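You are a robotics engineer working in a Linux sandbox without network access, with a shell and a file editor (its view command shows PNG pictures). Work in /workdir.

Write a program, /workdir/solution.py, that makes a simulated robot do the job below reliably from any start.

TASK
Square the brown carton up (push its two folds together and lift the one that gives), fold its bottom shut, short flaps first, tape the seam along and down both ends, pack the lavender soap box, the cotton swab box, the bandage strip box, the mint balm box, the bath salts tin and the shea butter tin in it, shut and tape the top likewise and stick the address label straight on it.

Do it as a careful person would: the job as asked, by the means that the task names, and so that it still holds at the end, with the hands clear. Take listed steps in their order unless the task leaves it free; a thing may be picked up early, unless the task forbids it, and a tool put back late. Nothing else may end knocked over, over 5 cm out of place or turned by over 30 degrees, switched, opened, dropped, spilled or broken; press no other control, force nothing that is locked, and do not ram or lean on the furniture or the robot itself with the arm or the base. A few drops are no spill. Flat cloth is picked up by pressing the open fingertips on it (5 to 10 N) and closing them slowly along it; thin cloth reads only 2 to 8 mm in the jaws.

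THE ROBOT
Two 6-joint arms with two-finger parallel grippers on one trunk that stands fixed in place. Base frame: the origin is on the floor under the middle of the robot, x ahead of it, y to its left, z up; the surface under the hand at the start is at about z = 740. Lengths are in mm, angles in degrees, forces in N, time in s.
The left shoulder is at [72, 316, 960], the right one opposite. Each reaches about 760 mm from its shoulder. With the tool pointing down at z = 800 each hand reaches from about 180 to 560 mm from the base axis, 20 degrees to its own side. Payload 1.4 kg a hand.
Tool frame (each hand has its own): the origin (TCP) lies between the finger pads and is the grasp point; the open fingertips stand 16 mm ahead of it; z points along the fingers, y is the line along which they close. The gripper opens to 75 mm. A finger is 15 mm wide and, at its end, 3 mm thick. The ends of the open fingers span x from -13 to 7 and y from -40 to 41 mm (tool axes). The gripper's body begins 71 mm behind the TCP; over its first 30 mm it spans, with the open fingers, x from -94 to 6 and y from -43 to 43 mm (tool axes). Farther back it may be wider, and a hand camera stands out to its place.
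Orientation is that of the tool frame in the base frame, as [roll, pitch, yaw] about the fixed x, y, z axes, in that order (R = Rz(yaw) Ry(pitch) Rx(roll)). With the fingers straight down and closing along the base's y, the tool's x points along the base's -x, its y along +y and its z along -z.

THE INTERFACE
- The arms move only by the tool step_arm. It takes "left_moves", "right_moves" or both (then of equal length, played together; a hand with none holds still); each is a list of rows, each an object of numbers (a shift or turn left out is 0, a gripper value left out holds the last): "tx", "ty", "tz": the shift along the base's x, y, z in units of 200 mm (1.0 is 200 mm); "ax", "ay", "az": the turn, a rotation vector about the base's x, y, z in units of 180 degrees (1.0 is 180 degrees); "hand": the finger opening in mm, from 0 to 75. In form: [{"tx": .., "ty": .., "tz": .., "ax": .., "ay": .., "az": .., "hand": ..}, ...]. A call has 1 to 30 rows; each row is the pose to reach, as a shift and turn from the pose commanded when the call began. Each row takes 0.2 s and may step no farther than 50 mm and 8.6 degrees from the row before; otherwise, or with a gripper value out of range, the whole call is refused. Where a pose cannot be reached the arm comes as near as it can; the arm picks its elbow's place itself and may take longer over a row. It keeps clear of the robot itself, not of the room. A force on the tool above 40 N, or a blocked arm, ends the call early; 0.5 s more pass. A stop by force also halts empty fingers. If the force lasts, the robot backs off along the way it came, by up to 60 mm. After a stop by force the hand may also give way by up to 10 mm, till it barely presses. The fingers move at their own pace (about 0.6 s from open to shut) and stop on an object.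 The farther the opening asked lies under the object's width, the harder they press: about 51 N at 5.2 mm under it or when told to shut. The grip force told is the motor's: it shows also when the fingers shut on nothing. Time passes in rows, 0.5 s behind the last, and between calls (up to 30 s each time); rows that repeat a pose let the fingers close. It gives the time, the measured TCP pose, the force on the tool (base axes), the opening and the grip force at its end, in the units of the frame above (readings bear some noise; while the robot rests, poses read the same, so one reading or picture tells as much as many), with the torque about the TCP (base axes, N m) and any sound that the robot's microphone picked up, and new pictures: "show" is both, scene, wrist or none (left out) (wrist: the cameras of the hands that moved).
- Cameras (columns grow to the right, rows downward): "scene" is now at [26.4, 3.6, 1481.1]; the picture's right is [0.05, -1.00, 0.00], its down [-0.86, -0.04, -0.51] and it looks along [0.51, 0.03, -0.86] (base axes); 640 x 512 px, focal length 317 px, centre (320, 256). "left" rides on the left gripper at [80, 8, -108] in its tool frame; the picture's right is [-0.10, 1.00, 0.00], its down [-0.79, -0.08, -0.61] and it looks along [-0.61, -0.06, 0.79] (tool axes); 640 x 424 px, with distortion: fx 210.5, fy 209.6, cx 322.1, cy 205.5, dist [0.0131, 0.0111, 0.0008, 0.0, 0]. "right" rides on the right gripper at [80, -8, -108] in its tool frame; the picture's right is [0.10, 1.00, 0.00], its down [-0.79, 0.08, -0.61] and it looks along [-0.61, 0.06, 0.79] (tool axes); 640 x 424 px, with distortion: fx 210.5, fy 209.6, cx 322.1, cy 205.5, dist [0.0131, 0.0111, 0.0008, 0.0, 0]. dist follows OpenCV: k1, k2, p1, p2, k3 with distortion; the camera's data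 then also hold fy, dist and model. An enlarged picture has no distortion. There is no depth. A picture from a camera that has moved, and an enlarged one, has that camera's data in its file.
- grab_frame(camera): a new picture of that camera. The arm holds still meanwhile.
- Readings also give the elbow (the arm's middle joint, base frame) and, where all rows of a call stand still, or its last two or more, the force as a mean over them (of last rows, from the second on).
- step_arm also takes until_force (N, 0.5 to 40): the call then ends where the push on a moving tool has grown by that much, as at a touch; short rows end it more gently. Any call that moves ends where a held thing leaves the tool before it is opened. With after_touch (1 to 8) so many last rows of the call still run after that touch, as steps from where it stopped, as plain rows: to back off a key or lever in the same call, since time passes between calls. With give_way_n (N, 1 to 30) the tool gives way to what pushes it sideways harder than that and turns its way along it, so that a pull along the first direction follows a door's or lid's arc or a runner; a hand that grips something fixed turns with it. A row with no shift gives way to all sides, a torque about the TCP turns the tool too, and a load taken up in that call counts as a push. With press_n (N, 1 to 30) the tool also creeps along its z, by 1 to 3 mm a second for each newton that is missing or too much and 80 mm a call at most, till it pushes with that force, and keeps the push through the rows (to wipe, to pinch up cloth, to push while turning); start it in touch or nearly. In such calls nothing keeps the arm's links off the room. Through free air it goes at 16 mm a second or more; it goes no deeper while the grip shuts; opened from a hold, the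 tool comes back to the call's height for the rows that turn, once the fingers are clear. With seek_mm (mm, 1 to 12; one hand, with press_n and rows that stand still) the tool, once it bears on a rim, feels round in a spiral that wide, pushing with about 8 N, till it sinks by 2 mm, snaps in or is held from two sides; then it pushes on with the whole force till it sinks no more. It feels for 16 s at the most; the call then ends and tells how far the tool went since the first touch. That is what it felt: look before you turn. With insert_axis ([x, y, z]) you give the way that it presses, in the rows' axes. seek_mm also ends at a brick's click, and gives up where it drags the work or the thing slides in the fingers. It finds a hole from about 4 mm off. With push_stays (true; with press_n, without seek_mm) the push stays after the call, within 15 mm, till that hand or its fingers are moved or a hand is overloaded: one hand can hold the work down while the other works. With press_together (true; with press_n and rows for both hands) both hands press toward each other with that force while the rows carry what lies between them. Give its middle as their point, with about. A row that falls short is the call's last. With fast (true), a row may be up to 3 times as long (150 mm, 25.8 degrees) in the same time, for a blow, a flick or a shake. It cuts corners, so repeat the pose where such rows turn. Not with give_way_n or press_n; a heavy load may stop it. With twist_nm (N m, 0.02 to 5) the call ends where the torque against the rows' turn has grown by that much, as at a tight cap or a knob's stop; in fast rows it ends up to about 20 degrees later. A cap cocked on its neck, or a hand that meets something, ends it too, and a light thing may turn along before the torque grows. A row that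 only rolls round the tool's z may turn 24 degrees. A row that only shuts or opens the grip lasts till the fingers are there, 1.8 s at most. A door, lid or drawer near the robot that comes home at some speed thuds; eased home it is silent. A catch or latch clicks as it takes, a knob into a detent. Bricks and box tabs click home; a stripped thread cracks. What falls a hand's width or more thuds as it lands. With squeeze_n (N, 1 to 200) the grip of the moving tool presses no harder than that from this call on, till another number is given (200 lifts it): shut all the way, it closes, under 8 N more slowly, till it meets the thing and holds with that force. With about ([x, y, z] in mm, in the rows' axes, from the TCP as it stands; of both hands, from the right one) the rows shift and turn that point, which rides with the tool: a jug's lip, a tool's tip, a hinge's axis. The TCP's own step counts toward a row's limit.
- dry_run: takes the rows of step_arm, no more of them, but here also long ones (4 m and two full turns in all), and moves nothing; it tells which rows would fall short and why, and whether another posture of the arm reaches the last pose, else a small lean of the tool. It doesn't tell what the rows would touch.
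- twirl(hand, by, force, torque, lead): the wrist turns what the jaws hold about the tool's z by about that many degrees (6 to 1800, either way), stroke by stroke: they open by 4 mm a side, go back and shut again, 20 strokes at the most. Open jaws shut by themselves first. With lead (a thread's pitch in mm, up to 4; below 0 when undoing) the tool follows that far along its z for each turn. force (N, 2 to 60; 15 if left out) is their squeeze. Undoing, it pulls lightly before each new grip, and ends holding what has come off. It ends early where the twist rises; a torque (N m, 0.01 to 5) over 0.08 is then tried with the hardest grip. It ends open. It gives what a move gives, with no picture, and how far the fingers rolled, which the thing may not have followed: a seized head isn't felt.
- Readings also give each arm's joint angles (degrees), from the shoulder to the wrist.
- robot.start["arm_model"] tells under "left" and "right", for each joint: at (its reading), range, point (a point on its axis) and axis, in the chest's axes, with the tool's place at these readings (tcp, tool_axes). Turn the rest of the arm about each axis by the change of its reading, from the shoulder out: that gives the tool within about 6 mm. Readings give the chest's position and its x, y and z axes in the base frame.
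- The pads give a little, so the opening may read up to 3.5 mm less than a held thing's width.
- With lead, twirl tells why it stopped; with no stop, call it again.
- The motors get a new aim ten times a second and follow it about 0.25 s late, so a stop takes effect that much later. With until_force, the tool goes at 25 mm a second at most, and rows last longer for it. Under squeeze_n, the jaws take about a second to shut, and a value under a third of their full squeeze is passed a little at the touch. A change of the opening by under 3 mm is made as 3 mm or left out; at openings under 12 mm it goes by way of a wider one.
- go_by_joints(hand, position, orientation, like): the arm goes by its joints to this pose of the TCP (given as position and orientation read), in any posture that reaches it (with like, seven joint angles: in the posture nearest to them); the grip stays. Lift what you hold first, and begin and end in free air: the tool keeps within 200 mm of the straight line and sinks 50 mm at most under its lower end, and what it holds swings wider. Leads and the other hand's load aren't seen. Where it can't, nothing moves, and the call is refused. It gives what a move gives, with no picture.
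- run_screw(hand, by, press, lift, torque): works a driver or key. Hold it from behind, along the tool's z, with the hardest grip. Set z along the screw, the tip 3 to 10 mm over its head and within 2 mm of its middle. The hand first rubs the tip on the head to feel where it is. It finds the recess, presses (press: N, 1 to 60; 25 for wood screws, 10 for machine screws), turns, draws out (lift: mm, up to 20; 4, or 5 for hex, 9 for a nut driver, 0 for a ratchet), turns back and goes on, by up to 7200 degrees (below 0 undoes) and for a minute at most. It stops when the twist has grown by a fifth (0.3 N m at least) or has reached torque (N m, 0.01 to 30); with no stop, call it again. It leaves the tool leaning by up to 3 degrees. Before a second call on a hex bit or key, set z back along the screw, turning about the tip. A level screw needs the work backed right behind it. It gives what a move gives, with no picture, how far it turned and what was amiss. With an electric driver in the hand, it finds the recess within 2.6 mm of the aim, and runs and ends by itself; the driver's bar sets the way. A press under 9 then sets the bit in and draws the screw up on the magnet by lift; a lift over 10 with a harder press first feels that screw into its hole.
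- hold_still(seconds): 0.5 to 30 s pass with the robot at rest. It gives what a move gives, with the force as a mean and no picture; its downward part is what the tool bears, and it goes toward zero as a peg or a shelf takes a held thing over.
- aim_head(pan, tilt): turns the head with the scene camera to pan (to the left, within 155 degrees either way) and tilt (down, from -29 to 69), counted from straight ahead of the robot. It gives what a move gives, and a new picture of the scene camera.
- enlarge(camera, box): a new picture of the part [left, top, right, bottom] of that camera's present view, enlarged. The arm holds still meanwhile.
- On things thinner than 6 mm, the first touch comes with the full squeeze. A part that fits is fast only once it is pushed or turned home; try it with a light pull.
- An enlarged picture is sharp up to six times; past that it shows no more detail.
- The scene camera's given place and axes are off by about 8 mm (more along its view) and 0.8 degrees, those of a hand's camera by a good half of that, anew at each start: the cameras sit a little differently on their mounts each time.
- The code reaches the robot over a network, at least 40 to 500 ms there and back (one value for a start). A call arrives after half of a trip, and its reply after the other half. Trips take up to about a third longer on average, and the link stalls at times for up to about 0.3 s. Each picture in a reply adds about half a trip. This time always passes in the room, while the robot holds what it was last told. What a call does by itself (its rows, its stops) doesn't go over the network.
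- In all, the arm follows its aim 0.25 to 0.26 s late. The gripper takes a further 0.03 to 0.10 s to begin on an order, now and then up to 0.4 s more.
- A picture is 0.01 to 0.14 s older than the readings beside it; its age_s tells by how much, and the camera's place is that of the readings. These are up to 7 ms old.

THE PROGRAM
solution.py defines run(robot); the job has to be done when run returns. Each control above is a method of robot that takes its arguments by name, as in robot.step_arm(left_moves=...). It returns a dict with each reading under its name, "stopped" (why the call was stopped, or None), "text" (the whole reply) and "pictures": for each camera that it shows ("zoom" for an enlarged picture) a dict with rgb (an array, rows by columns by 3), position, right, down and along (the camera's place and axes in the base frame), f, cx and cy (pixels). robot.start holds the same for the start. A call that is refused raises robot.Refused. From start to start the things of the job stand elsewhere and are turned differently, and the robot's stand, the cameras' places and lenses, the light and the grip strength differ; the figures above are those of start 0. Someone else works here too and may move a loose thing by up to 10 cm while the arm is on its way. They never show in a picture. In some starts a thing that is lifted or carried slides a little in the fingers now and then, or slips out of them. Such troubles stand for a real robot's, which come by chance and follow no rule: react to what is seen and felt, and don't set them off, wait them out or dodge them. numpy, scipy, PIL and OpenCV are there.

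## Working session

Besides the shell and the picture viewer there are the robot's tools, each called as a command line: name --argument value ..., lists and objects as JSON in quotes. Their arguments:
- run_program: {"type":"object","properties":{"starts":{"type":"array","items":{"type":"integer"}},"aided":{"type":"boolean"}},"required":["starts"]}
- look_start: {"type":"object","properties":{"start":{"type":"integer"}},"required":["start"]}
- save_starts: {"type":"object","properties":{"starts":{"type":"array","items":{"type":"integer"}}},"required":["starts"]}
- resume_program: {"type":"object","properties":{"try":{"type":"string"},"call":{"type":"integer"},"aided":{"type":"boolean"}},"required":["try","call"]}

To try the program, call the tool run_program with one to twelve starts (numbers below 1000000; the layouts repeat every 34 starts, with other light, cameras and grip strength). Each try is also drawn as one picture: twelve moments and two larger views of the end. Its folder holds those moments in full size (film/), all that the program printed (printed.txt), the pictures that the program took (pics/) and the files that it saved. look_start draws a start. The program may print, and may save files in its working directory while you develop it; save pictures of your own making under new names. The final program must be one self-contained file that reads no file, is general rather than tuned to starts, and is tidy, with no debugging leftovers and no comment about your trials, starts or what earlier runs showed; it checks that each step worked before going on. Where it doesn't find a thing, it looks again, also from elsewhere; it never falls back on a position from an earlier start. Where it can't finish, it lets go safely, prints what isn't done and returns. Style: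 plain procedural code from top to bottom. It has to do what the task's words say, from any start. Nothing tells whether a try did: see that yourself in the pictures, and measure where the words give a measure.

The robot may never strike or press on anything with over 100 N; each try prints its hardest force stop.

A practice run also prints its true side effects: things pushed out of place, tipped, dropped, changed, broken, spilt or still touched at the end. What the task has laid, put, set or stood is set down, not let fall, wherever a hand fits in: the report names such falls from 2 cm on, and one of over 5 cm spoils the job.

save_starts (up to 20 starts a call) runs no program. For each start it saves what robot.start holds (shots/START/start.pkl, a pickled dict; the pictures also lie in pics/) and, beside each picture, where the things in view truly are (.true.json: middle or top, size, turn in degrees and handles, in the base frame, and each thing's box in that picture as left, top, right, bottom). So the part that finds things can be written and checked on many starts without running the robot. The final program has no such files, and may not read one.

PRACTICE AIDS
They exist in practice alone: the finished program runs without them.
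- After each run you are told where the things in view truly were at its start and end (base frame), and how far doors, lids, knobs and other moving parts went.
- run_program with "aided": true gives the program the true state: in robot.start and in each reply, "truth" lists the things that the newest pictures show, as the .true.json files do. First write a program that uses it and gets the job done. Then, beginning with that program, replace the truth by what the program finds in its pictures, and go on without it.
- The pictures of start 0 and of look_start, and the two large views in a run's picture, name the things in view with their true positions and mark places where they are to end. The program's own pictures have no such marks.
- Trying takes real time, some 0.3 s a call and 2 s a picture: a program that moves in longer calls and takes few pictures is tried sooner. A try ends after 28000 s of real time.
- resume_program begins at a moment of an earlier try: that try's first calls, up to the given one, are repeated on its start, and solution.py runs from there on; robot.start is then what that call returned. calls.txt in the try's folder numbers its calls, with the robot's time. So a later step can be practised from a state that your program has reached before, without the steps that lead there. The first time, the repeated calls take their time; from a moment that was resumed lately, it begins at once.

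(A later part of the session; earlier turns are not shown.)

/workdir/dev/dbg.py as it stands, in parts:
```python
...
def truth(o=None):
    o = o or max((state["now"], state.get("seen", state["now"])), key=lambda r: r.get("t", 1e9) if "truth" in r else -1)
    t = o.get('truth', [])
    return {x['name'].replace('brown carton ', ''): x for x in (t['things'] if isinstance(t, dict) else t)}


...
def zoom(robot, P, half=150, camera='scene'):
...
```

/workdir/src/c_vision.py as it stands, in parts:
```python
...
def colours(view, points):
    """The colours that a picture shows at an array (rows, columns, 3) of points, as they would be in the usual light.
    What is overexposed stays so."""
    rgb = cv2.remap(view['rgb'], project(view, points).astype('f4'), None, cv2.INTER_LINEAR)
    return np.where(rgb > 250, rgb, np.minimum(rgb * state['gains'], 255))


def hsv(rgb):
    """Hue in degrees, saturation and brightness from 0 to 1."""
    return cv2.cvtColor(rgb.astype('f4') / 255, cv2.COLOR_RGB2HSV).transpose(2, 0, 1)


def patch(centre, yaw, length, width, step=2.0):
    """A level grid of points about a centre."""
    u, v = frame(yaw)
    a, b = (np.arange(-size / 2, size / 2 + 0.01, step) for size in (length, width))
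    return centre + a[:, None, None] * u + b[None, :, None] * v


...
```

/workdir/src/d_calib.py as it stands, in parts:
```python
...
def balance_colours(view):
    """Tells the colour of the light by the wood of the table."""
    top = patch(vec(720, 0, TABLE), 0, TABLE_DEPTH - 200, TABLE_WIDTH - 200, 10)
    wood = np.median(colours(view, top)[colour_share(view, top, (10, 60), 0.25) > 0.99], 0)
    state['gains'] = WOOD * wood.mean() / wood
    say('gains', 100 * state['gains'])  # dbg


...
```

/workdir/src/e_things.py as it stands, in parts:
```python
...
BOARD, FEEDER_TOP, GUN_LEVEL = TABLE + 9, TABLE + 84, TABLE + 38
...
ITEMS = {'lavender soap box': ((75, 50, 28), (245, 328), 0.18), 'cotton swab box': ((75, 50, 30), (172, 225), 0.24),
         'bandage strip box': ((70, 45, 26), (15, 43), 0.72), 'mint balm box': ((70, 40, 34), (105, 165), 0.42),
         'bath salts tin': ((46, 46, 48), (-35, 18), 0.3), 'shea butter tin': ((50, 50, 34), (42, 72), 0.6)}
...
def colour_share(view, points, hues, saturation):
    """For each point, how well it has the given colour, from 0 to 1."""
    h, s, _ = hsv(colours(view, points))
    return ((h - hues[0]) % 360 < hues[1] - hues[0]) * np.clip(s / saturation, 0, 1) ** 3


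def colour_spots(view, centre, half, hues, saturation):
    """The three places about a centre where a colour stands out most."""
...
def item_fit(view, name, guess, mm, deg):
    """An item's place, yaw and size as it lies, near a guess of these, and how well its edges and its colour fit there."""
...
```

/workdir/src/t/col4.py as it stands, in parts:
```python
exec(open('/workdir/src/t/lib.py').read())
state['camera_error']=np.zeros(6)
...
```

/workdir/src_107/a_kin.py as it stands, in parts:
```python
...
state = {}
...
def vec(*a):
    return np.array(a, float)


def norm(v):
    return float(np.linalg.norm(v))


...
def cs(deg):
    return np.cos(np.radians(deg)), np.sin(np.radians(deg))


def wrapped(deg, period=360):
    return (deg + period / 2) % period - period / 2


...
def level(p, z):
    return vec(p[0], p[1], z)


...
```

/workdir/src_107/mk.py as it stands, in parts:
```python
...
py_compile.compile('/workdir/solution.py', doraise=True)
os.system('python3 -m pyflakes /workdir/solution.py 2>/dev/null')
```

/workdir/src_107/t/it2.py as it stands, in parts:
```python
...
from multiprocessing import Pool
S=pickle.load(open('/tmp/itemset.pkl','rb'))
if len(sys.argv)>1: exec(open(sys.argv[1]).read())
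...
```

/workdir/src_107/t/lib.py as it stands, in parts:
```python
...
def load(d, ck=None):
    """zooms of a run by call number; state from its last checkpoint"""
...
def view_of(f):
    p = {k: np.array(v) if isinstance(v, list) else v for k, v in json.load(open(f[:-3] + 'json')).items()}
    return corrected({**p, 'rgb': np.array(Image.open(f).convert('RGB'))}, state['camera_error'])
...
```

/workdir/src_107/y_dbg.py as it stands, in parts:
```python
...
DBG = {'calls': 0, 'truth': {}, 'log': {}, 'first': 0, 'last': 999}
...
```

run_program --starts '[2046,3042,3123,3111,3082,3108,3132,3038,3015,3133]' --aided true

```text
start 2046: the program ran to its end; ended at 99 s after 67 calls; force stops 0; side effects: none; picture: runs/117_start2046/film.png
truly, at the start (base frame, mm): lavender soap box middle [435.0, 251.0, 763.0], turned 143.0 degrees; brown carton inside top [387.0, 35.0, 818.0], turned -101.0 degrees; cotton swab box middle [347.0, 318.0, 764.0], turned 143.0 degrees; bandage strip box middle [486.0, 319.0, 762.0], turned 143.0 degrees; mint balm box middle [399.0, 385.0, 766.0], turned 143.0 degrees; bath salts tin middle [535.0, 382.0, 773.0], turned 143.0 degrees; shea butter tin middle [447.0, 449.0, 766.0], turned 143.0 degrees; address label middle [430.0, -448.0, 824.0], turned -90.0 degrees; brown carton back bottom flap middle [315.0, -104.0, 751.0], turned to 0.0 degrees (shut 90.0, open 0.0); brown carton front bottom flap middle [343.0, 44.0, 742.0], turned to 0.0 degrees (shut 90.0, open 0.0); brown carton left bottom flap middle [354.0, 77.0, 748.0], turned to 0.0 degrees (shut 90.0, open 0.0); brown carton back wall middle [399.0, -120.0, 751.0], turned to 178.0 degrees (shut 90.0, open 0.0); brown carton left wall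 middle [435.0, 62.0, 748.0], turned to 2.0 degrees (shut 90.0, open 0.0); brown carton back top flap middle [484.0, -137.0, 751.0], turned to 0.0 degrees (shut 90.0, open 0.0); toiletries work board middle [446.0, 356.0, 744.0], turned 143.0 degrees; brown carton front top flap middle [513.0, 11.0, 742.0], turned to 0.0 degrees (shut 90.0, open 0.0)
truly, at the end (base frame, mm): lavender soap box middle [435.0, 251.0, 763.0], turned 143.0 degrees; brown carton inside top [387.0, 35.0, 818.0], turned -101.0 degrees; cotton swab box middle [347.0, 318.0, 764.0], turned 143.0 degrees; bandage strip box middle [486.0, 319.0, 762.0], turned 143.0 degrees; mint balm box middle [399.0, 385.0, 766.0], turned 143.0 degrees; bath salts tin middle [535.0, 382.0, 773.0], turned 143.0 degrees; shea butter tin middle [447.0, 449.0, 766.0], turned 143.0 degrees; address label middle [430.0, -448.0, 824.0], turned -90.0 degrees; label feeder middle [456.0, -448.0, 786.0], turned -90.0 degrees; packing work board middle [405.0, -385.0, 744.0], turned -90.0 degrees; red tape gun middle [403.0, -322.0, 778.0], turned 0.0 degrees; toiletries work board middle [446.0, 356.0, 744.0], turned 143.0 degrees
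truly, parts that move: brown carton back bottom flap turns from 90 (shut) to 0 (open) degrees: 0 at the start, 0 to 0 on the way, 0 at the end; brown carton front bottom flap turns from 90 (shut) to 0 (open) degrees: 0 at the start, 0 to 0 on the way, 0 at the end; brown carton left bottom flap turns from 90 (shut) to 0 (open) degrees: 0 at the start, 0 to 0 on the way, 0 at the end; brown carton back wall turns from 90 (shut) to 0 (open) degrees: 178 at the start, 178 to 178 on the way, 178 at the end; brown carton left wall turns from 90 (shut) to 0 (open) degrees: 2 at the start, 2 to 2 on the way, 2 at the end; brown carton back top flap turns from 90 (shut) to 0 (open) degrees: 0 at the start, 0 to 0 on the way, 0 at the end; brown carton front top flap turns from 90 (shut) to 0 (open) degrees: 0 at the start, 0 to 0 on the way, 0 at the end; brown carton left top flap turns from 90 (shut) to 0 (open) degrees: 0 at the start, 0 to 0 on the way, 0 at the end

start 3042: the program ran to its end; ended at 108 s after 67 calls; force stops 0; side effects: none; picture: runs/117_start3042/film.png
truly, at the start (base frame, mm): brown carton middle [495.0, 135.0, 742.0], turned -78.0 degrees; lavender soap box middle [505.0, 339.0, 763.0], turned 93.0 degrees; brown carton inside top [454.0, 126.0, 818.0], turned -78.0 degrees; cotton swab box middle [499.0, 449.0, 764.0], turned 93.0 degrees; bandage strip box middle [590.0, 344.0, 762.0], turned 93.0 degrees; mint balm box middle [584.0, 454.0, 766.0], turned 93.0 degrees; bath salts tin middle [670.0, 348.0, 773.0], turned 93.0 degrees; shea butter tin middle [664.0, 458.0, 766.0], turned 93.0 degrees; address label middle [512.0, -378.0, 824.0], turned -91.0 degrees; brown carton back bottom flap middle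 [441.0, -30.0, 751.0], turned to 0.0 degrees (shut 90.0, open 0.0); brown carton front bottom flap middle [411.0, 117.0, 742.0], turned to 0.0 degrees (shut 90.0, open 0.0); brown carton left bottom flap middle [407.0, 152.0, 748.0], turned to 0.0 degrees (shut 90.0, open 0.0); brown carton back wall middle [525.0, -12.0, 751.0], turned to 178.0 degrees (shut 90.0, open 0.0); brown carton left wall middle [488.0, 169.0, 748.0], turned to 2.0 degrees (shut 90.0, open 0.0); brown carton back top flap middle [610.0, 5.0, 751.0], turned to 0.0 degrees (shut 90.0, open 0.0); brown carton front top flap middle [580.0, 152.0, 742.0], turned to 0.0 degrees (shut 90.0, open 0.0)
truly, at the end (base frame, mm): brown carton middle [495.0, 135.0, 742.0], turned -78.0 degrees; lavender soap box middle [505.0, 339.0, 763.0], turned 93.0 degrees; brown carton inside top [454.0, 126.0, 818.0], turned -78.0 degrees; cotton swab box middle [499.0, 449.0, 764.0], turned 93.0 degrees; bandage strip box middle [590.0, 344.0, 762.0], turned 93.0 degrees; mint balm box middle [584.0, 454.0, 766.0], turned 93.0 degrees; bath salts tin middle [670.0, 348.0, 773.0], turned 93.0 degrees; shea butter tin middle [664.0, 458.0, 766.0], turned 93.0 degrees; address label middle [512.0, -378.0, 824.0], turned -91.0 degrees; label feeder middle [538.0, -379.0, 786.0], turned -91.0 degrees; packing work board middle [488.0, -315.0, 744.0], turned -91.0 degrees
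truly, parts that move: brown carton back bottom flap turns from 90 (shut) to 0 (open) degrees: 0 at the start, 0 to 0 on the way, 0 at the end; brown carton front bottom flap turns from 90 (shut) to 0 (open) degrees: 0 at the start, 0 to 0 on the way, 0 at the end; brown carton left bottom flap turns from 90 (shut) to 0 (open) degrees: 0 at the start, 0 to 0 on the way, 0 at the end; brown carton back wall turns from 90 (shut) to 0 (open) degrees: 178 at the start, 178 to 178 on the way, 178 at the end; brown carton left wall turns from 90 (shut) to 0 (open) degrees: 2 at the start, 2 to 2 on the way, 2 at the end; brown carton back top flap turns from 90 (shut) to 0 (open) degrees: 0 at the start, 0 to 0 on the way, 0 at the end; brown carton front top flap turns from 90 (shut) to 0 (open) degrees: 0 at the start, 0 to 0 on the way, 0 at the end; brown carton left top flap turns from 90 (shut) to 0 (open) degrees: 0 at the start, 0 to 0 on the way, 0 at the end

start 3123: the program ran to its end; ended at 114 s after 67 calls; force stops 0; side effects: none; picture: runs/117_start3123/film.png
truly, at the start (base frame, mm): brown carton middle [473.0, 119.0, 742.0], turned -97.0 degrees; lavender soap box middle [454.0, 342.0, 763.0], turned 88.0 degrees; brown carton inside top [431.0, 124.0, 818.0], turned -97.0 degrees; cotton swab box middle [457.0, 451.0, 764.0], turned 88.0 degrees; bandage strip box middle [538.0, 339.0, 762.0], turned 88.0 degrees; mint balm box middle [542.0, 449.0, 766.0], turned 88.0 degrees; bath salts tin middle [618.0, 336.0, 773.0], turned 88.0 degrees; shea butter tin middle [622.0, 446.0, 766.0], turned 88.0 degrees; address label middle [580.0, -398.0, 824.0], turned -90.0 degrees; brown carton back bottom flap middle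 [370.0, -20.0, 751.0], turned to 0.0 degrees (shut 90.0, open 0.0); brown carton right bottom flap middle [370.0, -55.0, 744.0], turned to -0.0 degrees (shut 90.0, open 0.0); brown carton back wall middle [456.0, -30.0, 751.0], turned to 178.0 degrees (shut 90.0, open 0.0); brown carton front bottom flap middle [387.0, 129.0, 742.0], turned to 0.0 degrees (shut 90.0, open 0.0); brown carton left bottom flap middle [395.0, 164.0, 748.0], turned to 0.0 degrees (shut 90.0, open 0.0); brown carton left wall middle [477.0, 154.0, 748.0], turned to 2.0 degrees (shut 90.0, open 0.0); brown carton back top flap middle [541.0, -40.0, 751.0], turned to 0.0 degrees (shut 90.0, open 0.0)
truly, at the end (base frame, mm): brown carton middle [473.0, 119.0, 742.0], turned -97.0 degrees; lavender soap box middle [454.0, 342.0, 763.0], turned 88.0 degrees; brown carton inside top [431.0, 124.0, 818.0], turned -97.0 degrees; cotton swab box middle [457.0, 451.0, 764.0], turned 88.0 degrees; bandage strip box middle [538.0, 339.0, 762.0], turned 88.0 degrees; mint balm box middle [542.0, 449.0, 766.0], turned 88.0 degrees; bath salts tin middle [618.0, 336.0, 773.0], turned 88.0 degrees; shea butter tin middle [622.0, 446.0, 766.0], turned 88.0 degrees; address label middle [580.0, -398.0, 824.0], turned -90.0 degrees
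truly, parts that move: brown carton back bottom flap turns from 90 (shut) to 0 (open) degrees: 0 at the start, 0 to 0 on the way, 0 at the end; brown carton right bottom flap turns from 90 (shut) to 0 (open) degrees: -0 at the start, -0 to -0 on the way, -0 at the end; brown carton back wall turns from 90 (shut) to 0 (open) degrees: 178 at the start, 178 to 178 on the way, 178 at the end; brown carton front bottom flap turns from 90 (shut) to 0 (open) degrees: 0 at the start, 0 to 0 on the way, 0 at the end; brown carton left bottom flap turns from 90 (shut) to 0 (open) degrees: 0 at the start, 0 to 0 on the way, 0 at the end; brown carton left wall turns from 90 (shut) to 0 (open) degrees: 2 at the start, 2 to 2 on the way, 2 at the end; brown carton back top flap turns from 90 (shut) to 0 (open) degrees: 0 at the start, 0 to 0 on the way, 0 at the end; brown carton left top flap turns from 90 (shut) to 0 (open) degrees: 0 at the start, 0 to 0 on the way, 0 at the end

start 3111: the program ran to its end; ended at 101 s after 67 calls; force stops 0; side effects: none; picture: runs/117_start3111/film.png
truly, at the start (base frame, mm): brown carton middle [442.0, 127.0, 742.0], turned -104.0 degrees; lavender soap box middle [358.0, 386.0, 763.0], turned 96.0 degrees; brown carton inside top [401.0, 137.0, 818.0], turned -104.0 degrees; cotton swab box middle [346.0, 495.0, 764.0], turned 96.0 degrees; bandage strip box middle [443.0, 395.0, 762.0], turned 96.0 degrees; mint balm box middle [431.0, 504.0, 766.0], turned 96.0 degrees; bath salts tin middle [522.0, 403.0, 773.0], turned 96.0 degrees; shea butter tin middle [510.0, 512.0, 766.0], turned 96.0 degrees; address label middle [464.0, -390.0, 824.0], turned -88.0 degrees; brown carton back bottom flap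 middle [321.0, 3.0, 751.0], turned to 0.0 degrees (shut 90.0, open 0.0); brown carton back wall middle [404.0, -18.0, 751.0], turned to 178.0 degrees (shut 90.0, open 0.0); brown carton front bottom flap middle [358.0, 148.0, 742.0], turned to 0.0 degrees (shut 90.0, open 0.0); brown carton left bottom flap middle [370.0, 181.0, 748.0], turned to 0.0 degrees (shut 90.0, open 0.0); toiletries work board middle [442.0, 450.0, 744.0], turned 96.0 degrees; brown carton back top flap middle [488.0, -40.0, 751.0], turned to 0.0 degrees (shut 90.0, open 0.0); brown carton left wall middle [450.0, 161.0, 748.0], turned to 2.0 degrees (shut 90.0, open 0.0)
truly, at the end (base frame, mm): brown carton middle [442.0, 127.0, 742.0], turned -104.0 degrees; lavender soap box middle [358.0, 386.0, 763.0], turned 96.0 degrees; brown carton inside top [401.0, 137.0, 818.0], turned -104.0 degrees; cotton swab box middle [346.0, 495.0, 764.0], turned 96.0 degrees; bandage strip box middle [443.0, 395.0, 762.0], turned 96.0 degrees; mint balm box middle [431.0, 504.0, 766.0], turned 96.0 degrees; bath salts tin middle [522.0, 403.0, 773.0], turned 96.0 degrees; address label middle [464.0, -390.0, 824.0], turned -88.0 degrees; toiletries work board middle [442.0, 450.0, 744.0], turned 96.0 degrees; label feeder middle [490.0, -389.0, 786.0], turned -88.0 degrees; packing work board middle [437.0, -328.0, 744.0], turned -88.0 degrees; red tape gun middle [434.0, -265.0, 778.0], turned 2.0 degrees
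truly, parts that move: brown carton back bottom flap turns from 90 (shut) to 0 (open) degrees: 0 at the start, 0 to 0 on the way, 0 at the end; brown carton back wall turns from 90 (shut) to 0 (open) degrees: 178 at the start, 178 to 178 on the way, 178 at the end; brown carton front bottom flap turns from 90 (shut) to 0 (open) degrees: 0 at the start, 0 to 0 on the way, 0 at the end; brown carton left bottom flap turns from 90 (shut) to 0 (open) degrees: 0 at the start, 0 to 0 on the way, 0 at the end; brown carton back top flap turns from 90 (shut) to 0 (open) degrees: 0 at the start, 0 to 0 on the way, 0 at the end; brown carton left wall turns from 90 (shut) to 0 (open) degrees: 2 at the start, 2 to 2 on the way, 2 at the end; brown carton left top flap turns from 90 (shut) to 0 (open) degrees: 0 at the start, 0 to 0 on the way, 0 at the end; brown carton front top flap turns from 90 (shut) to 0 (open) degrees: 0 at the start, 0 to 0 on the way, 0 at the end

start 3082: the program ran to its end; ended at 99 s after 67 calls; force stops 0; side effects: none; picture: runs/117_start3082/film.png
truly, at the start (base frame, mm): brown carton middle [387.0, 159.0, 742.0], turned -98.0 degrees; lavender soap box middle [392.0, 369.0, 763.0], turned 105.0 degrees; brown carton inside top [345.0, 165.0, 818.0], turned -98.0 degrees; cotton swab box middle [363.0, 475.0, 764.0], turned 105.0 degrees; bandage strip box middle [474.0, 391.0, 762.0], turned 105.0 degrees; mint balm box middle [445.0, 497.0, 766.0], turned 105.0 degrees; bath salts tin middle [551.0, 412.0, 773.0], turned 105.0 degrees; shea butter tin middle [523.0, 518.0, 766.0], turned 105.0 degrees; address label middle [414.0, -377.0, 824.0], turned -89.0 degrees; brown carton back bottom flap middle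 [281.0, 23.0, 751.0], turned to 0.0 degrees (shut 90.0, open 0.0); brown carton back wall middle [366.0, 11.0, 751.0], turned to 178.0 degrees (shut 90.0, open 0.0); brown carton front bottom flap middle [301.0, 171.0, 742.0], turned to 0.0 degrees (shut 90.0, open 0.0); brown carton left bottom flap middle [310.0, 205.0, 748.0], turned to 0.0 degrees (shut 90.0, open 0.0); brown carton back top flap middle [452.0, -1.0, 751.0], turned to 0.0 degrees (shut 90.0, open 0.0); toiletries work board middle [465.0, 445.0, 744.0], turned 105.0 degrees; brown carton left wall middle [392.0, 194.0, 748.0], turned to 2.0 degrees (shut 90.0, open 0.0)
truly, at the end (base frame, mm): brown carton middle [387.0, 159.0, 742.0], turned -98.0 degrees; lavender soap box middle [392.0, 369.0, 763.0], turned 105.0 degrees; brown carton inside top [345.0, 165.0, 818.0], turned -98.0 degrees; cotton swab box middle [363.0, 475.0, 764.0], turned 105.0 degrees; bandage strip box middle [474.0, 391.0, 762.0], turned 105.0 degrees; mint balm box middle [445.0, 497.0, 766.0], turned 105.0 degrees; bath salts tin middle [551.0, 412.0, 773.0], turned 105.0 degrees; shea butter tin middle [523.0, 518.0, 766.0], turned 105.0 degrees; address label middle [414.0, -377.0, 824.0], turned -89.0 degrees; label feeder middle [440.0, -376.0, 786.0], turned -89.0 degrees; packing work board middle [389.0, -314.0, 744.0], turned -89.0 degrees; toiletries work board middle [465.0, 445.0, 744.0], turned 105.0 degrees; red tape gun middle [386.0, -251.0, 778.0], turned 1.0 degrees; brown carton left bottom flap middle [310.0, 205.0, 748.0], turned to 0.0 degrees (shut 90.0, open 0.0)
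truly, parts that move: brown carton back bottom flap turns from 90 (shut) to 0 (open) degrees: 0 at the start, 0 to 0 on the way, 0 at the end; brown carton back wall turns from 90 (shut) to 0 (open) degrees: 178 at the start, 178 to 178 on the way, 178 at the end; brown carton front bottom flap turns from 90 (shut) to 0 (open) degrees: 0 at the start, 0 to 0 on the way, 0 at the end; brown carton left bottom flap turns from 90 (shut) to 0 (open) degrees: 0 at the start, 0 to 0 on the way, 0 at the end; brown carton back top flap turns from 90 (shut) to 0 (open) degrees: 0 at the start, 0 to 0 on the way, 0 at the end; brown carton left wall turns from 90 (shut) to 0 (open) degrees: 2 at the start, 2 to 2 on the way, 2 at the end; brown carton left top flap turns from 90 (shut) to 0 (open) degrees: 0 at the start, 0 to 0 on the way, 0 at the end; brown carton front top flap turns from 90 (shut) to 0 (open) degrees: 0 at the start, 0 to 0 on the way, 0 at the end

start 3108: the program ran to its end; ended at 124 s after 72 calls; force stops 0; side effects: none; picture: runs/117_start3108/film.png
truly, at the start (base frame, mm): brown carton middle [517.0, 58.0, 742.0], turned -66.0 degrees; lavender soap box middle [537.0, 267.0, 763.0], turned 169.0 degrees; brown carton inside top [479.0, 41.0, 818.0], turned -66.0 degrees; cotton swab box middle [429.0, 288.0, 764.0], turned 169.0 degrees; bandage strip box middle [554.0, 350.0, 762.0], turned 169.0 degrees; mint balm box middle [446.0, 372.0, 766.0], turned 169.0 degrees; bath salts tin middle [569.0, 428.0, 773.0], turned 169.0 degrees; shea butter tin middle [462.0, 450.0, 766.0], turned 169.0 degrees; address label middle [565.0, -434.0, 824.0], turned -88.0 degrees; brown carton left bottom flap middle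 [428.0, 56.0, 748.0], turned to 0.0 degrees (shut 90.0, open 0.0); brown carton front bottom flap middle [438.0, 23.0, 742.0], turned to 0.0 degrees (shut 90.0, open 0.0); brown carton back bottom flap middle [499.0, -114.0, 751.0], turned to 0.0 degrees (shut 90.0, open 0.0); brown carton left wall middle [503.0, 90.0, 748.0], turned to 2.0 degrees (shut 90.0, open 0.0); brown carton back wall middle [578.0, -79.0, 751.0], turned to 178.0 degrees (shut 90.0, open 0.0); brown carton left top flap middle [578.0, 123.0, 748.0], turned to 0.0 degrees (shut 90.0, open 0.0); brown carton front top flap middle [596.0, 93.0, 742.0], turned to 0.0 degrees (shut 90.0, open 0.0)
truly, at the end (base frame, mm): brown carton middle [517.0, 58.0, 742.0], turned -66.0 degrees; lavender soap box middle [537.0, 267.0, 763.0], turned 169.0 degrees; brown carton inside top [479.0, 41.0, 818.0], turned -66.0 degrees; cotton swab box middle [429.0, 288.0, 764.0], turned 169.0 degrees; bandage strip box middle [554.0, 350.0, 762.0], turned 169.0 degrees; mint balm box middle [446.0, 372.0, 766.0], turned 169.0 degrees; bath salts tin middle [569.0, 428.0, 773.0], turned 169.0 degrees; shea butter tin middle [462.0, 450.0, 766.0], turned 169.0 degrees; address label middle [565.0, -434.0, 824.0], turned -88.0 degrees; toiletries work board middle [501.0, 366.0, 744.0], turned 169.0 degrees
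truly, parts that move: brown carton left bottom flap turns from 90 (shut) to 0 (open) degrees: 0 at the start, 0 to 0 on the way, 0 at the end; brown carton front bottom flap turns from 90 (shut) to 0 (open) degrees: 0 at the start, 0 to 0 on the way, 0 at the end; brown carton back bottom flap turns from 90 (shut) to 0 (open) degrees: 0 at the start, 0 to 0 on the way, 0 at the end; brown carton left wall turns from 90 (shut) to 0 (open) degrees: 2 at the start, 2 to 2 on the way, 2 at the end; brown carton back wall turns from 90 (shut) to 0 (open) degrees: 178 at the start, 178 to 178 on the way, 178 at the end; brown carton left top flap turns from 90 (shut) to 0 (open) degrees: 0 at the start, 0 to 0 on the way, 0 at the end; brown carton front top flap turns from 90 (shut) to 0 (open) degrees: 0 at the start, 0 to 0 on the way, 0 at the end; brown carton back top flap turns from 90 (shut) to 0 (open) degrees: 0 at the start, 0 to 0 on the way, 0 at the end
Stopped at finding the things: the lavender soap box is not to be seen. Not done: finding the things, squaring the carton up, standing it bottom up, folding the bottom shut, taping the bottom, turning it upright, packing, bringing it back, folding the top shut, taping the top, putting the tape gun back, sticking the label on.

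start 3132: the program ran to its end; ended at 106 s after 67 calls; force stops 0; side effects: none; picture: runs/117_start3132/film.png
truly, at the start (base frame, mm): brown carton middle [409.0, 44.0, 742.0], turned -67.0 degrees; lavender soap box middle [583.0, 429.0, 763.0], turned -71.0 degrees; brown carton inside top [371.0, 28.0, 818.0], turned -67.0 degrees; cotton swab box middle [620.0, 325.0, 764.0], turned -71.0 degrees; bandage strip box middle [503.0, 400.0, 762.0], turned -71.0 degrees; mint balm box middle [540.0, 297.0, 766.0], turned -71.0 degrees; bath salts tin middle [428.0, 374.0, 773.0], turned -71.0 degrees; shea butter tin middle [464.0, 270.0, 766.0], turned -71.0 degrees; address label middle [530.0, -498.0, 824.0], turned -90.0 degrees; brown carton left bottom flap middle [320.0, 44.0, 748.0], turned to 0.0 degrees (shut 90.0, open 0.0); brown carton front bottom flap middle [330.0, 10.0, 742.0], turned to 0.0 degrees (shut 90.0, open 0.0); brown carton back bottom flap middle [388.0, -128.0, 751.0], turned to 0.0 degrees (shut 90.0, open 0.0); brown carton left wall middle [396.0, 76.0, 748.0], turned to 2.0 degrees (shut 90.0, open 0.0); brown carton back wall middle [468.0, -94.0, 751.0], turned to 178.0 degrees (shut 90.0, open 0.0); brown carton left top flap middle [472.0, 109.0, 748.0], turned to 0.0 degrees (shut 90.0, open 0.0); brown carton front top flap middle [489.0, 78.0, 742.0], turned to 0.0 degrees (shut 90.0, open 0.0)
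truly, at the end (base frame, mm): brown carton middle [409.0, 44.0, 742.0], turned -67.0 degrees; lavender soap box middle [583.0, 429.0, 763.0], turned -71.0 degrees; brown carton inside top [371.0, 28.0, 818.0], turned -67.0 degrees; cotton swab box middle [620.0, 325.0, 764.0], turned -71.0 degrees; bandage strip box middle [503.0, 400.0, 762.0], turned -71.0 degrees; mint balm box middle [540.0, 297.0, 766.0], turned -71.0 degrees; bath salts tin middle [428.0, 374.0, 773.0], turned -71.0 degrees; shea butter tin middle [464.0, 270.0, 766.0], turned -71.0 degrees; address label middle [530.0, -498.0, 824.0], turned -90.0 degrees; packing work board middle [505.0, -435.0, 744.0], turned -90.0 degrees; label feeder middle [556.0, -498.0, 786.0], turned -90.0 degrees; red tape gun middle [503.0, -372.0, 778.0], turned 0.0 degrees; toiletries work board middle [517.0, 347.0, 744.0], turned -71.0 degrees
truly, parts that move: brown carton left bottom flap turns from 90 (shut) to 0 (open) degrees: 0 at the start, 0 to 0 on the way, 0 at the end; brown carton front bottom flap turns from 90 (shut) to 0 (open) degrees: 0 at the start, 0 to 0 on the way, 0 at the end; brown carton back bottom flap turns from 90 (shut) to 0 (open) degrees: 0 at the start, 0 to 0 on the way, 0 at the end; brown carton left wall turns from 90 (shut) to 0 (open) degrees: 2 at the start, 2 to 2 on the way, 2 at the end; brown carton back wall turns from 90 (shut) to 0 (open) degrees: 178 at the start, 178 to 178 on the way, 178 at the end; brown carton left top flap turns from 90 (shut) to 0 (open) degrees: 0 at the start, 0 to 0 on the way, 0 at the end; brown carton front top flap turns from 90 (shut) to 0 (open) degrees: 0 at the start, 0 to 0 on the way, 0 at the end; brown carton back top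 flap turns from 90 (shut) to 0 (open) degrees: 0 at the start, 0 to 0 on the way, 0 at the end

start 3038: the program ran to its end; ended at 117 s after 67 calls; force stops 0; side effects: none; picture: runs/117_start3038/film.png
truly, at the start (base frame, mm): brown carton middle [418.0, 114.0, 742.0], turned -91.0 degrees; lavender soap box middle [471.0, 393.0, 763.0], turned 122.0 degrees; brown carton inside top [376.0, 115.0, 818.0], turned -91.0 degrees; cotton swab box middle [412.0, 486.0, 764.0], turned 122.0 degrees; bandage strip box middle [542.0, 439.0, 762.0], turned 122.0 degrees; mint balm box middle [484.0, 532.0, 766.0], turned 122.0 degrees; bath salts tin middle [610.0, 482.0, 773.0], turned 122.0 degrees; shea butter tin middle [551.0, 574.0, 766.0], turned 122.0 degrees; address label middle [480.0, -348.0, 824.0], turned -90.0 degrees; brown carton back bottom flap middle [328.0, -34.0, 751.0], turned to 0.0 degrees (shut 90.0, open 0.0); brown carton front bottom flap middle [332.0, 116.0, 742.0], turned to 0.0 degrees (shut 90.0, open 0.0); brown carton left bottom flap middle [337.0, 151.0, 748.0], turned to 0.0 degrees (shut 90.0, open 0.0); brown carton back wall middle [414.0, -36.0, 751.0], turned to 178.0 degrees (shut 90.0, open 0.0); brown carton left wall middle [419.0, 149.0, 748.0], turned to 2.0 degrees (shut 90.0, open 0.0); brown carton back top flap middle [501.0, -38.0, 751.0], turned to 0.0 degrees (shut 90.0, open 0.0); brown carton front top flap middle [505.0, 112.0, 742.0], turned to 0.0 degrees (shut 90.0, open 0.0)
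truly, at the end (base frame, mm): brown carton middle [418.0, 114.0, 742.0], turned -91.0 degrees; lavender soap box middle [471.0, 393.0, 763.0], turned 122.0 degrees; brown carton inside top [376.0, 115.0, 818.0], turned -91.0 degrees; cotton swab box middle [412.0, 486.0, 764.0], turned 122.0 degrees; bandage strip box middle [542.0, 439.0, 762.0], turned 122.0 degrees; mint balm box middle [484.0, 532.0, 766.0], turned 122.0 degrees; bath salts tin middle [610.0, 482.0, 773.0], turned 122.0 degrees; shea butter tin middle [551.0, 574.0, 766.0], turned 122.0 degrees; address label middle [480.0, -348.0, 824.0], turned -90.0 degrees; label feeder middle [506.0, -348.0, 786.0], turned -90.0 degrees; toiletries work board middle [517.0, 488.0, 744.0], turned 122.0 degrees; packing work board middle [455.0, -285.0, 744.0], turned -90.0 degrees
truly, parts that move: brown carton back bottom flap turns from 90 (shut) to 0 (open) degrees: 0 at the start, 0 to 0 on the way, 0 at the end; brown carton front bottom flap turns from 90 (shut) to 0 (open) degrees: 0 at the start, 0 to 0 on the way, 0 at the end; brown carton left bottom flap turns from 90 (shut) to 0 (open) degrees: 0 at the start, 0 to 0 on the way, 0 at the end; brown carton back wall turns from 90 (shut) to 0 (open) degrees: 178 at the start, 178 to 178 on the way, 178 at the end; brown carton left wall turns from 90 (shut) to 0 (open) degrees: 2 at the start, 2 to 2 on the way, 2 at the end; brown carton back top flap turns from 90 (shut) to 0 (open) degrees: 0 at the start, 0 to 0 on the way, 0 at the end; brown carton front top flap turns from 90 (shut) to 0 (open) degrees: 0 at the start, 0 to 0 on the way, 0 at the end; brown carton left top flap turns from 90 (shut) to 0 (open) degrees: 0 at the start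, 0 to 0 on the way, 0 at the end

start 3015: the program ran to its end; ended at 111 s after 67 calls; force stops 0; side effects: none; picture: runs/117_start3015/film.png
truly, at the start (base frame, mm): brown carton middle [421.0, 135.0, 742.0], turned -90.0 degrees; lavender soap box middle [510.0, 561.0, 763.0], turned -76.0 degrees; brown carton inside top [378.0, 135.0, 818.0], turned -90.0 degrees; cotton swab box middle [537.0, 454.0, 764.0], turned -76.0 degrees; bandage strip box middle [427.0, 539.0, 762.0], turned -76.0 degrees; mint balm box middle [455.0, 433.0, 766.0], turned -76.0 degrees; bath salts tin middle [350.0, 519.0, 773.0], turned -76.0 degrees; shea butter tin middle [377.0, 413.0, 766.0], turned -76.0 degrees; address label middle [480.0, -348.0, 824.0], turned -90.0 degrees; brown carton back bottom flap middle [334.0, -15.0, 751.0], turned to 0.0 degrees (shut 90.0, open 0.0); brown carton front bottom flap middle [334.0, 135.0, 742.0], turned to 0.0 degrees (shut 90.0, open 0.0); brown carton back wall middle [420.0, -15.0, 751.0], turned to 178.0 degrees (shut 90.0, open 0.0); brown carton left bottom flap middle [338.0, 170.0, 748.0], turned to 0.0 degrees (shut 90.0, open 0.0); brown carton left wall middle [421.0, 170.0, 748.0], turned to 2.0 degrees (shut 90.0, open 0.0); brown carton back top flap middle [507.0, -15.0, 751.0], turned to 0.0 degrees (shut 90.0, open 0.0); brown carton front top flap middle [507.0, 135.0, 742.0], turned to 0.0 degrees (shut 90.0, open 0.0)
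truly, at the end (base frame, mm): brown carton middle [421.0, 135.0, 742.0], turned -90.0 degrees; lavender soap box middle [510.0, 561.0, 763.0], turned -76.0 degrees; brown carton inside top [378.0, 135.0, 818.0], turned -90.0 degrees; cotton swab box middle [537.0, 454.0, 764.0], turned -76.0 degrees; bandage strip box middle [427.0, 539.0, 762.0], turned -76.0 degrees; mint balm box middle [455.0, 433.0, 766.0], turned -76.0 degrees; bath salts tin middle [350.0, 519.0, 773.0], turned -76.0 degrees; shea butter tin middle [377.0, 413.0, 766.0], turned -76.0 degrees; address label middle [480.0, -348.0, 824.0], turned -90.0 degrees; toiletries work board middle [436.0, 485.0, 744.0], turned -76.0 degrees; label feeder middle [506.0, -348.0, 786.0], turned -90.0 degrees; packing work board middle [455.0, -285.0, 744.0], turned -90.0 degrees
truly, parts that move: brown carton back bottom flap turns from 90 (shut) to 0 (open) degrees: 0 at the start, 0 to 0 on the way, 0 at the end; brown carton front bottom flap turns from 90 (shut) to 0 (open) degrees: 0 at the start, 0 to 0 on the way, 0 at the end; brown carton back wall turns from 90 (shut) to 0 (open) degrees: 178 at the start, 178 to 178 on the way, 178 at the end; brown carton left bottom flap turns from 90 (shut) to 0 (open) degrees: 0 at the start, 0 to 0 on the way, 0 at the end; brown carton left wall turns from 90 (shut) to 0 (open) degrees: 2 at the start, 2 to 2 on the way, 2 at the end; brown carton back top flap turns from 90 (shut) to 0 (open) degrees: 0 at the start, 0 to 0 on the way, 0 at the end; brown carton front top flap turns from 90 (shut) to 0 (open) degrees: 0 at the start, 0 to 0 on the way, 0 at the end; brown carton left top flap turns from 90 (shut) to 0 (open) degrees: 0 at the start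, 0 to 0 on the way, 0 at the end

start 3133: the program ran to its end; ended at 133 s after 67 calls; force stops 0; side effects: none; picture: runs/117_start3133/film.png
truly, at the start (base frame, mm): brown carton middle [402.0, 27.0, 742.0], turned -91.0 degrees; lavender soap box middle [427.0, 224.0, 763.0], turned 141.0 degrees; brown carton inside top [360.0, 28.0, 818.0], turned -91.0 degrees; cotton swab box middle [342.0, 294.0, 764.0], turned 141.0 degrees; bandage strip box middle [481.0, 290.0, 762.0], turned 141.0 degrees; mint balm box middle [395.0, 360.0, 766.0], turned 141.0 degrees; bath salts tin middle [531.0, 352.0, 773.0], turned 141.0 degrees; shea butter tin middle [446.0, 422.0, 766.0], turned 141.0 degrees; address label middle [466.0, -440.0, 824.0], turned -87.0 degrees; brown carton front bottom flap middle [316.0, 29.0, 742.0], turned to 0.0 degrees (shut 90.0, open 0.0); brown carton back bottom flap middle [313.0, -121.0, 751.0], turned to 0.0 degrees (shut 90.0, open 0.0); brown carton left bottom flap middle [320.0, 64.0, 748.0], turned to 0.0 degrees (shut 90.0, open 0.0); brown carton left wall middle [403.0, 62.0, 748.0], turned to 2.0 degrees (shut 90.0, open 0.0); brown carton back wall middle [399.0, -123.0, 751.0], turned to 178.0 degrees (shut 90.0, open 0.0); brown carton front top flap middle [488.0, 25.0, 742.0], turned to 0.0 degrees (shut 90.0, open 0.0); brown carton left top flap middle [485.0, 60.0, 748.0], turned to 0.0 degrees (shut 90.0, open 0.0)
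truly, at the end (base frame, mm): brown carton middle [402.0, 27.0, 742.0], turned -91.0 degrees; lavender soap box middle [427.0, 224.0, 763.0], turned 141.0 degrees; brown carton inside top [360.0, 28.0, 818.0], turned -91.0 degrees; cotton swab box middle [342.0, 294.0, 764.0], turned 141.0 degrees; bandage strip box middle [481.0, 290.0, 762.0], turned 141.0 degrees; mint balm box middle [395.0, 360.0, 766.0], turned 141.0 degrees; bath salts tin middle [531.0, 352.0, 773.0], turned 141.0 degrees; shea butter tin middle [446.0, 422.0, 766.0], turned 141.0 degrees; address label middle [466.0, -440.0, 824.0], turned -87.0 degrees; label feeder middle [492.0, -438.0, 786.0], turned -87.0 degrees; packing work board middle [438.0, -378.0, 744.0], turned -87.0 degrees; red tape gun middle [434.0, -315.0, 778.0], turned 3.0 degrees; toiletries work board middle [441.0, 329.0, 744.0], turned 141.0 degrees
truly, parts that move: brown carton front bottom flap turns from 90 (shut) to 0 (open) degrees: 0 at the start, 0 to 0 on the way, 0 at the end; brown carton back bottom flap turns from 90 (shut) to 0 (open) degrees: 0 at the start, 0 to 0 on the way, 0 at the end; brown carton left bottom flap turns from 90 (shut) to 0 (open) degrees: 0 at the start, 0 to 0 on the way, 0 at the end; brown carton left wall turns from 90 (shut) to 0 (open) degrees: 2 at the start, 2 to 2 on the way, 2 at the end; brown carton back wall turns from 90 (shut) to 0 (open) degrees: 178 at the start, 178 to 178 on the way, 178 at the end; brown carton front top flap turns from 90 (shut) to 0 (open) degrees: 0 at the start, 0 to 0 on the way, 0 at the end; brown carton left top flap turns from 90 (shut) to 0 (open) degrees: 0 at the start, 0 to 0 on the way, 0 at the end; brown carton back top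 flap turns from 90 (shut) to 0 (open) degrees: 0 at the start, 0 to 0 on the way, 0 at the end
```

```bash
cd /workdir; for d in runs/117_*; do echo $d $(grep -E "gains" $d/log.txt | cut -d' ' -f2-) $(grep "saw" $d/log.txt | sed -E 's/.*saw (no )?([a-z]{3,4}).*score ([0-9.]+).*/\1\2=\3/' | tr '\n' ' ') $(grep errors $d/log.txt | sed -E 's/.*\] ([0-9]+ \[.*)/\1/'); done; python3 - <<'EOF'
from PIL import Image
import glob
d='/workdir/runs/117_start3108/pics/'
z=sorted(glob.glob(d+'*zoom.png')); s=sorted(glob.glob(d+'*scene.png'))
W=Image.new('RGB',(1280,512))
for i,f in enumerate([z[-4],s[-2]]):
    W.paste(Image.open(f).convert('RGB').resize((640,512)),(i%2*640,i//2*512))
W.save('/workdir/pics/m.png')
EOF
```

```text
runs/117_start2046 gains [90.1 104.8 116.4] addr=0.90 addr=0.85 red=0.68 lave=0.74 cott=0.76 band=0.65 mint=0.71 bath=0.60 shea=0.62 flat=1.10 23 [12 10] 22
runs/117_start3015 gains [99.6 99.5 101.6] addr=0.86 addr=0.83 red=0.73 lave=0.75 cott=0.73 band=0.80 mint=0.75 bath=0.60 shea=0.68 flat=1.01 27 [12 9] 21
runs/117_start3038 gains [99.1 102 98.8] addr=0.89 addr=0.87 red=0.68 lave=0.75 cott=0.74 band=0.78 mint=0.76 bath=0.66 shea=0.69 flat=1.01 28 [11 8] 19
runs/117_start3042 gains [93 104.2 109.2] addr=0.89 addr=0.85 red=0.74 lave=0.75 cott=0.78 band=0.68 mint=0.79 bath=0.63 shea=0.63 flat=1.00 28 [9 9] 18
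runs/117_start3082 gains [105.5 99.4 91.7] addr=0.85 addr=0.82 red=0.69 lave=0.71 cott=0.74 band=0.65 mint=0.79 bath=0.61 shea=0.66 flat=1.05 25 [12 10] 22
runs/117_start3108 gains [106.5 97 93.4] addr=0.82 addr=0.84 red=0.69 lave=0.51 lave=0.55 lave=0.53 lave=0.54 26 [8 9] 19
runs/117_start3111 gains [111.8 95.5 88.5] addr=0.89 addr=0.88 red=0.72 lave=0.74 cott=0.76 band=0.80 mint=0.76 bath=0.62 shea=0.66 flat=1.07 25 [11 10] 21
runs/117_start3123 gains [94.6 101 110.3] addr=0.89 addr=0.84 red=0.73 lave=0.75 cott=0.76 band=0.80 mint=0.77 bath=0.63 shea=0.66 flat=0.98 26 [8 9] 18
runs/117_start3132 gains [97.8 100.2 104.2] addr=0.90 addr=0.86 red=0.69 lave=0.73 cott=0.74 band=0.81 mint=0.75 bath=0.64 shea=0.72 flat=1.11 27 [9 11] 21
runs/117_start3133 gains [97 99.2 107.7] addr=0.88 addr=0.86 red=0.70 lave=0.71 cott=0.75 band=0.72 mint=0.73 bath=0.62 shea=0.65 flat=1.05 26 [11 11] 22
```

View /workdir/pics/m.png

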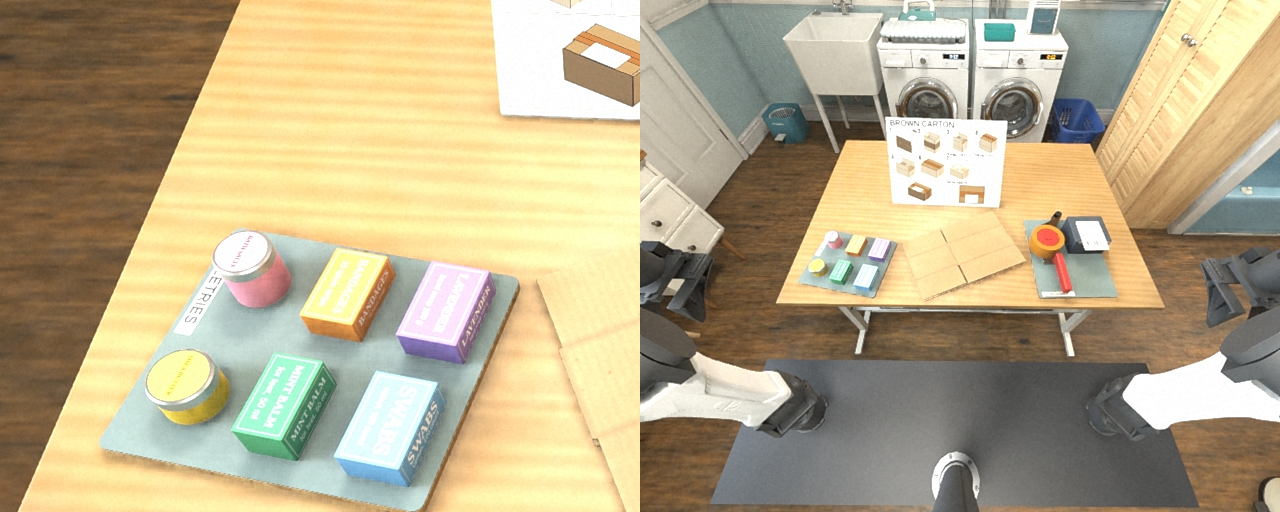

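```bash
cd /workdir/src/t; cat > mkset2.py <<'EOF'
exec(open('/workdir/src/t/lib.py').read())
import re
S={}
for d in sorted(glob.glob('/workdir/runs/0[789]*')+glob.glob('/workdir/runs/1*')):
    n=os.path.basename(d)
    if int(n[:3])<85 or not os.path.exists(d+'/log.txt') or not os.path.exists(d+'/truth.pkl') or not os.path.exists(d+'/ck1.pkl'): continue
    s=open(d+'/log.txt').read()
    try: z,log=load(n,1)
    except Exception as e: print(n,e); continue
    l=re.findall(r'saw address label .*err \[(.*?)\]',s)
    if not l: continue
    off=np.r_[np.array(l[0].split(),float),0]
    wides=sorted(glob.glob(d+'/pics/*_scene.png'))
    wide=next(f for f in wides if abs(json.load(open(f[:-3]+'json'))['along'][2]+cs(56)[1])<0.015)
    for m in list(re.finditer(r'#(\d+)   saw (no )?lavender',s))[:1]:
        c=int(m.group(1))
        if c in z and c in log:
            T={k:log[c][k] for k in ITEMS if k in log[c]}
            if len(T)>=5: S[n.split('start')[1]]=(n,c,view_of(z[c]),T,off,view_of(wide))
print(len(S),list(S))
pickle.dump(list(S.values()),open('/tmp/itemset.pkl','wb'))
EOF
python3 mkset2.py; cat > it4.py <<'EOF'
exec(open('/workdir/src/t/lib.py').read())
S=pickle.load(open('/tmp/itemset.pkl','rb'))
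DBG['out']=open('/dev/null','w')
for n,c,view,T,off,wide in S:
    if n.split('start')[1] not in ('3108','2046','3042','3015','3132','3111','108'): continue
    state['gains']=1; balance_colours(wide)
    out=n[4:].ljust(10)
    for name,t in T.items():
        (A,B,C),hues,sat=ITEMS[name]; p=vec(*t['centre'])+off
        c=colours(view,patch(level(p,BOARD+C),t['yaw'],0.7*A,0.7*B)); h,s,v=hsv(c)
        share=np.mean([colour_share(view, patch(level(p, BOARD + k * C), t['yaw'], 0.7 * A, 0.7 * B), hues, sat) for k in (0.2, 0.9)])
        out+=' | %s %3.0f %.2f v%.2f sh%.2f'%(name[:4],np.median(h),np.median(s),np.median(v),share)
    print(out)
EOF
python3 it4.py; nproc
```

```text
51 ['0', '1', '16', '21', '26', '33', '19', '28', '5', '6', '108', '110', '116', '117', '12', '121', '126', '133', '138', '139', '17', '106', '143', '145', '146', '147', '148', '149', '150', '151', '153', '154', '156', '158', '159', '161', '163', '165', '166', '167', '168', '2046', '3015', '3038', '3042', '3082', '3108', '3111', '3123', '3132', '3133']
start108   | lave 300 0.15 v1.00 sh0.45 | cott 180 0.09 v1.00 sh0.08 | band  60 0.28 v1.00 sh0.09 | mint 124 0.32 v0.99 sh0.36 | bath   1 0.00 v1.00 sh0.35 | shea  60 0.35 v1.00 sh0.17
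start2046  | lave 303 0.23 v1.00 sh0.77 | cott 186 0.19 v1.00 sh0.40 | band  46 0.34 v1.00 sh0.09 | mint 135 0.37 v0.93 sh0.54 | bath 343 0.09 v1.00 sh0.33 | shea  60 0.35 v1.00 sh0.26
start3015  | lave 285 0.24 v0.89 sh0.82 | cott 192 0.21 v0.99 sh0.57 | band  34 0.57 v0.99 sh0.50 | mint 130 0.35 v0.90 sh0.48 | bath 357 0.28 v1.00 sh0.70 | shea  54 0.51 v1.00 sh0.46
start3042  | lave 278 0.25 v0.99 sh0.77 | cott 187 0.26 v1.00 sh0.72 | band  48 0.40 v1.00 sh0.11 | mint 135 0.39 v0.91 sh0.68 | bath 345 0.11 v1.00 sh0.43 | shea  60 0.45 v1.00 sh0.44
start3108  | lave 300 0.12 v1.00 sh0.24 | cott 180 0.02 v1.00 sh0.02 | band  60 0.34 v1.00 sh0.07 | mint 138 0.25 v1.00 sh0.23 | bath  40 0.00 v1.00 sh0.38 | shea  60 0.35 v1.00 sh0.22
start3111  | lave 271 0.29 v0.77 sh0.85 | cott 203 0.38 v0.79 sh0.81 | band  32 0.60 v0.99 sh0.48 | mint 137 0.42 v0.66 sh0.70 | bath 350 0.29 v0.98 sh0.74 | shea  48 0.67 v0.98 sh0.74
start3132  | lave 266 0.31 v0.79 sh0.87 | cott 204 0.38 v0.91 sh0.85 | band  34 0.57 v0.96 sh0.42 | mint 144 0.43 v0.77 sh0.72 | bath 333 0.18 v0.99 sh0.38 | shea  56 0.47 v0.99 sh0.43
2
```

```bash
cd /workdir/src/t; grep saw ../../runs/117_start3108/log.txt; cat > it5.py <<'EOF'
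exec(open('/workdir/src/t/lib.py').read())
from multiprocessing import Pool
S=pickle.load(open('/tmp/itemset.pkl','rb'))
DBG['out']=open('/dev/null','w')
want=[a for a in sys.argv[1:] if not a.endswith('.py')]
for a in sys.argv[1:]:
    if a.endswith('.py'): exec(open(a).read())
def one(a):
    n,c,view,T,off,wide=a; out=n[9:].ljust(5)
    state['gains']=1; balance_colours(wide)
    mid=np.mean([t['centre'] for t in T.values()],0); res=[]
    for name in ITEMS:
        if name not in T: out+=' | '+' '*22; continue
        (A,B,C),hues,sat=ITEMS[name]; p=vec(*T[name]['centre'])+off
        fits=[item_fit(view,name,(level(seed,BOARD),yaw,(A,B,C)),28,15) for seed in colour_spots(view,level(mid,BOARD+0.6*C),220,hues,sat) for yaw in range(0,180,180 if A==B else 30)]
        ok=lambda f: norm((f[0][0]-p)[:2])<6 and (A==B or abs(wrapped(f[0][1]-T[name]['yaw'],180))<5)
        good=max([f[1] for f in fits if ok(f)],default=0); 
        near=max([f[1] for f in fits if not ok(f) and norm((f[0][0]-p)[:2])<45],default=0)
        far=max([f[1] for f in fits if norm((f[0][0]-p)[:2])>=45],default=0)
        res.append((name,good,near,far))
        out+=' | %s %2.0f n%2.0f f%2.0f %s'%(name[:4],100*good,100*near,100*far,'!!' if good<max(0.58,near+0.02,far+0.05) else '  ')
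    return out,res
R=[]
with Pool(2) as P:
    for o,res in P.imap(one,[a for a in S if not want or a[0].split('start')[1] in want]):
        R+=res
        if want or '!!' in o: print(o)
for name in ITEMS:
    A=np.array([r[1:] for r in R if r[0]==name]); print(name[:4],'good',np.percentile(A[:,0],[0,5,50]).round(2),'far',np.percentile(A[:,2],[50,95,100]).round(2),'gap',np.percentile(A[:,0]-A[:,2],[0,5]).round(2))
EOF
time python3 it5.py
```

```text
#55   saw address label [562.1 -435.4] -88.4 score 0.82 err [-2.9 -1.4] -0.4
#56   saw address label [562.6 -435.4] -88.4 score 0.84 err [-2.4 -1.4] -0.4
#57   saw red tape gun [532.9 -309.7] 0.4 score 0.69 0.97
#58   saw lavender soap box [532.3 265.1] -5.2 score 0.51 err [-4.7 -1.9] 5.8
#59   saw lavender soap box [532.3 265.6] -3.5 score 0.55 err [-4.7 -1.4] 7.5
#61   saw lavender soap box [517.7 252.8] 80.7 score 0.53 err [-19.3 -14.2] -88.3
#64   saw lavender soap box [534.3 260.3] -19.5 score 0.54 err [-2.7 -6.7] -8.5
108   | lave 70 n54 f 0    | cott 59 n51 f 0    | band 64 n53 f52    | mint 73 n57 f 0    | bath 57 n 0 f38 !! | shea 59 n 0 f16   
150   | lave 72 n54 f 0    | cott 52 n46 f 0 !! | band 58 n48 f29    | mint 72 n49 f 0    | bath 61 n 0 f 0    | shea 62 n 0 f38   
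167   | lave 75 n57 f 0    | cott 57 n57 f 0 !! | band 79 n56 f49    | mint 77 n59 f 0    | bath 65 n 0 f 0    | shea 67 n 0 f 0   
168   | lave 77 n58 f 0    | cott 73 n56 f 0    | band 79 n57 f45    | mint 77 n55 f 0    | bath 61 n 0 f 0    | shea 58 n 0 f 0 !!
3108  | lave 65 n50 f 0    | cott  0 n44 f 0 !! | band 62 n50 f34    | mint 72 n49 f 0    | bath 59 n 0 f 0    | shea 62 n 0 f23   
lave good [0.65 0.7  0.73] far [0.   0.29 0.49] gap [0.28 0.45]
cott good [0.   0.58 0.74] far [0.   0.46 0.5 ] gap [0.   0.29]
band good [0.58 0.62 0.78] far [0.39 0.53 0.66] gap [0.12 0.16]
mint good [0.67 0.7  0.76] far [0.   0.22 0.5 ] gap [0.17 0.5 ]
bath good [0.57 0.59 0.63] far [0.   0.39 0.41] gap [0.19 0.21]
shea good [0.58 0.6  0.67] far [0.   0.5  0.52] gap [0.09 0.14]
real	0m51.395s
user	1m28.388s
sys	0m7.268s
```

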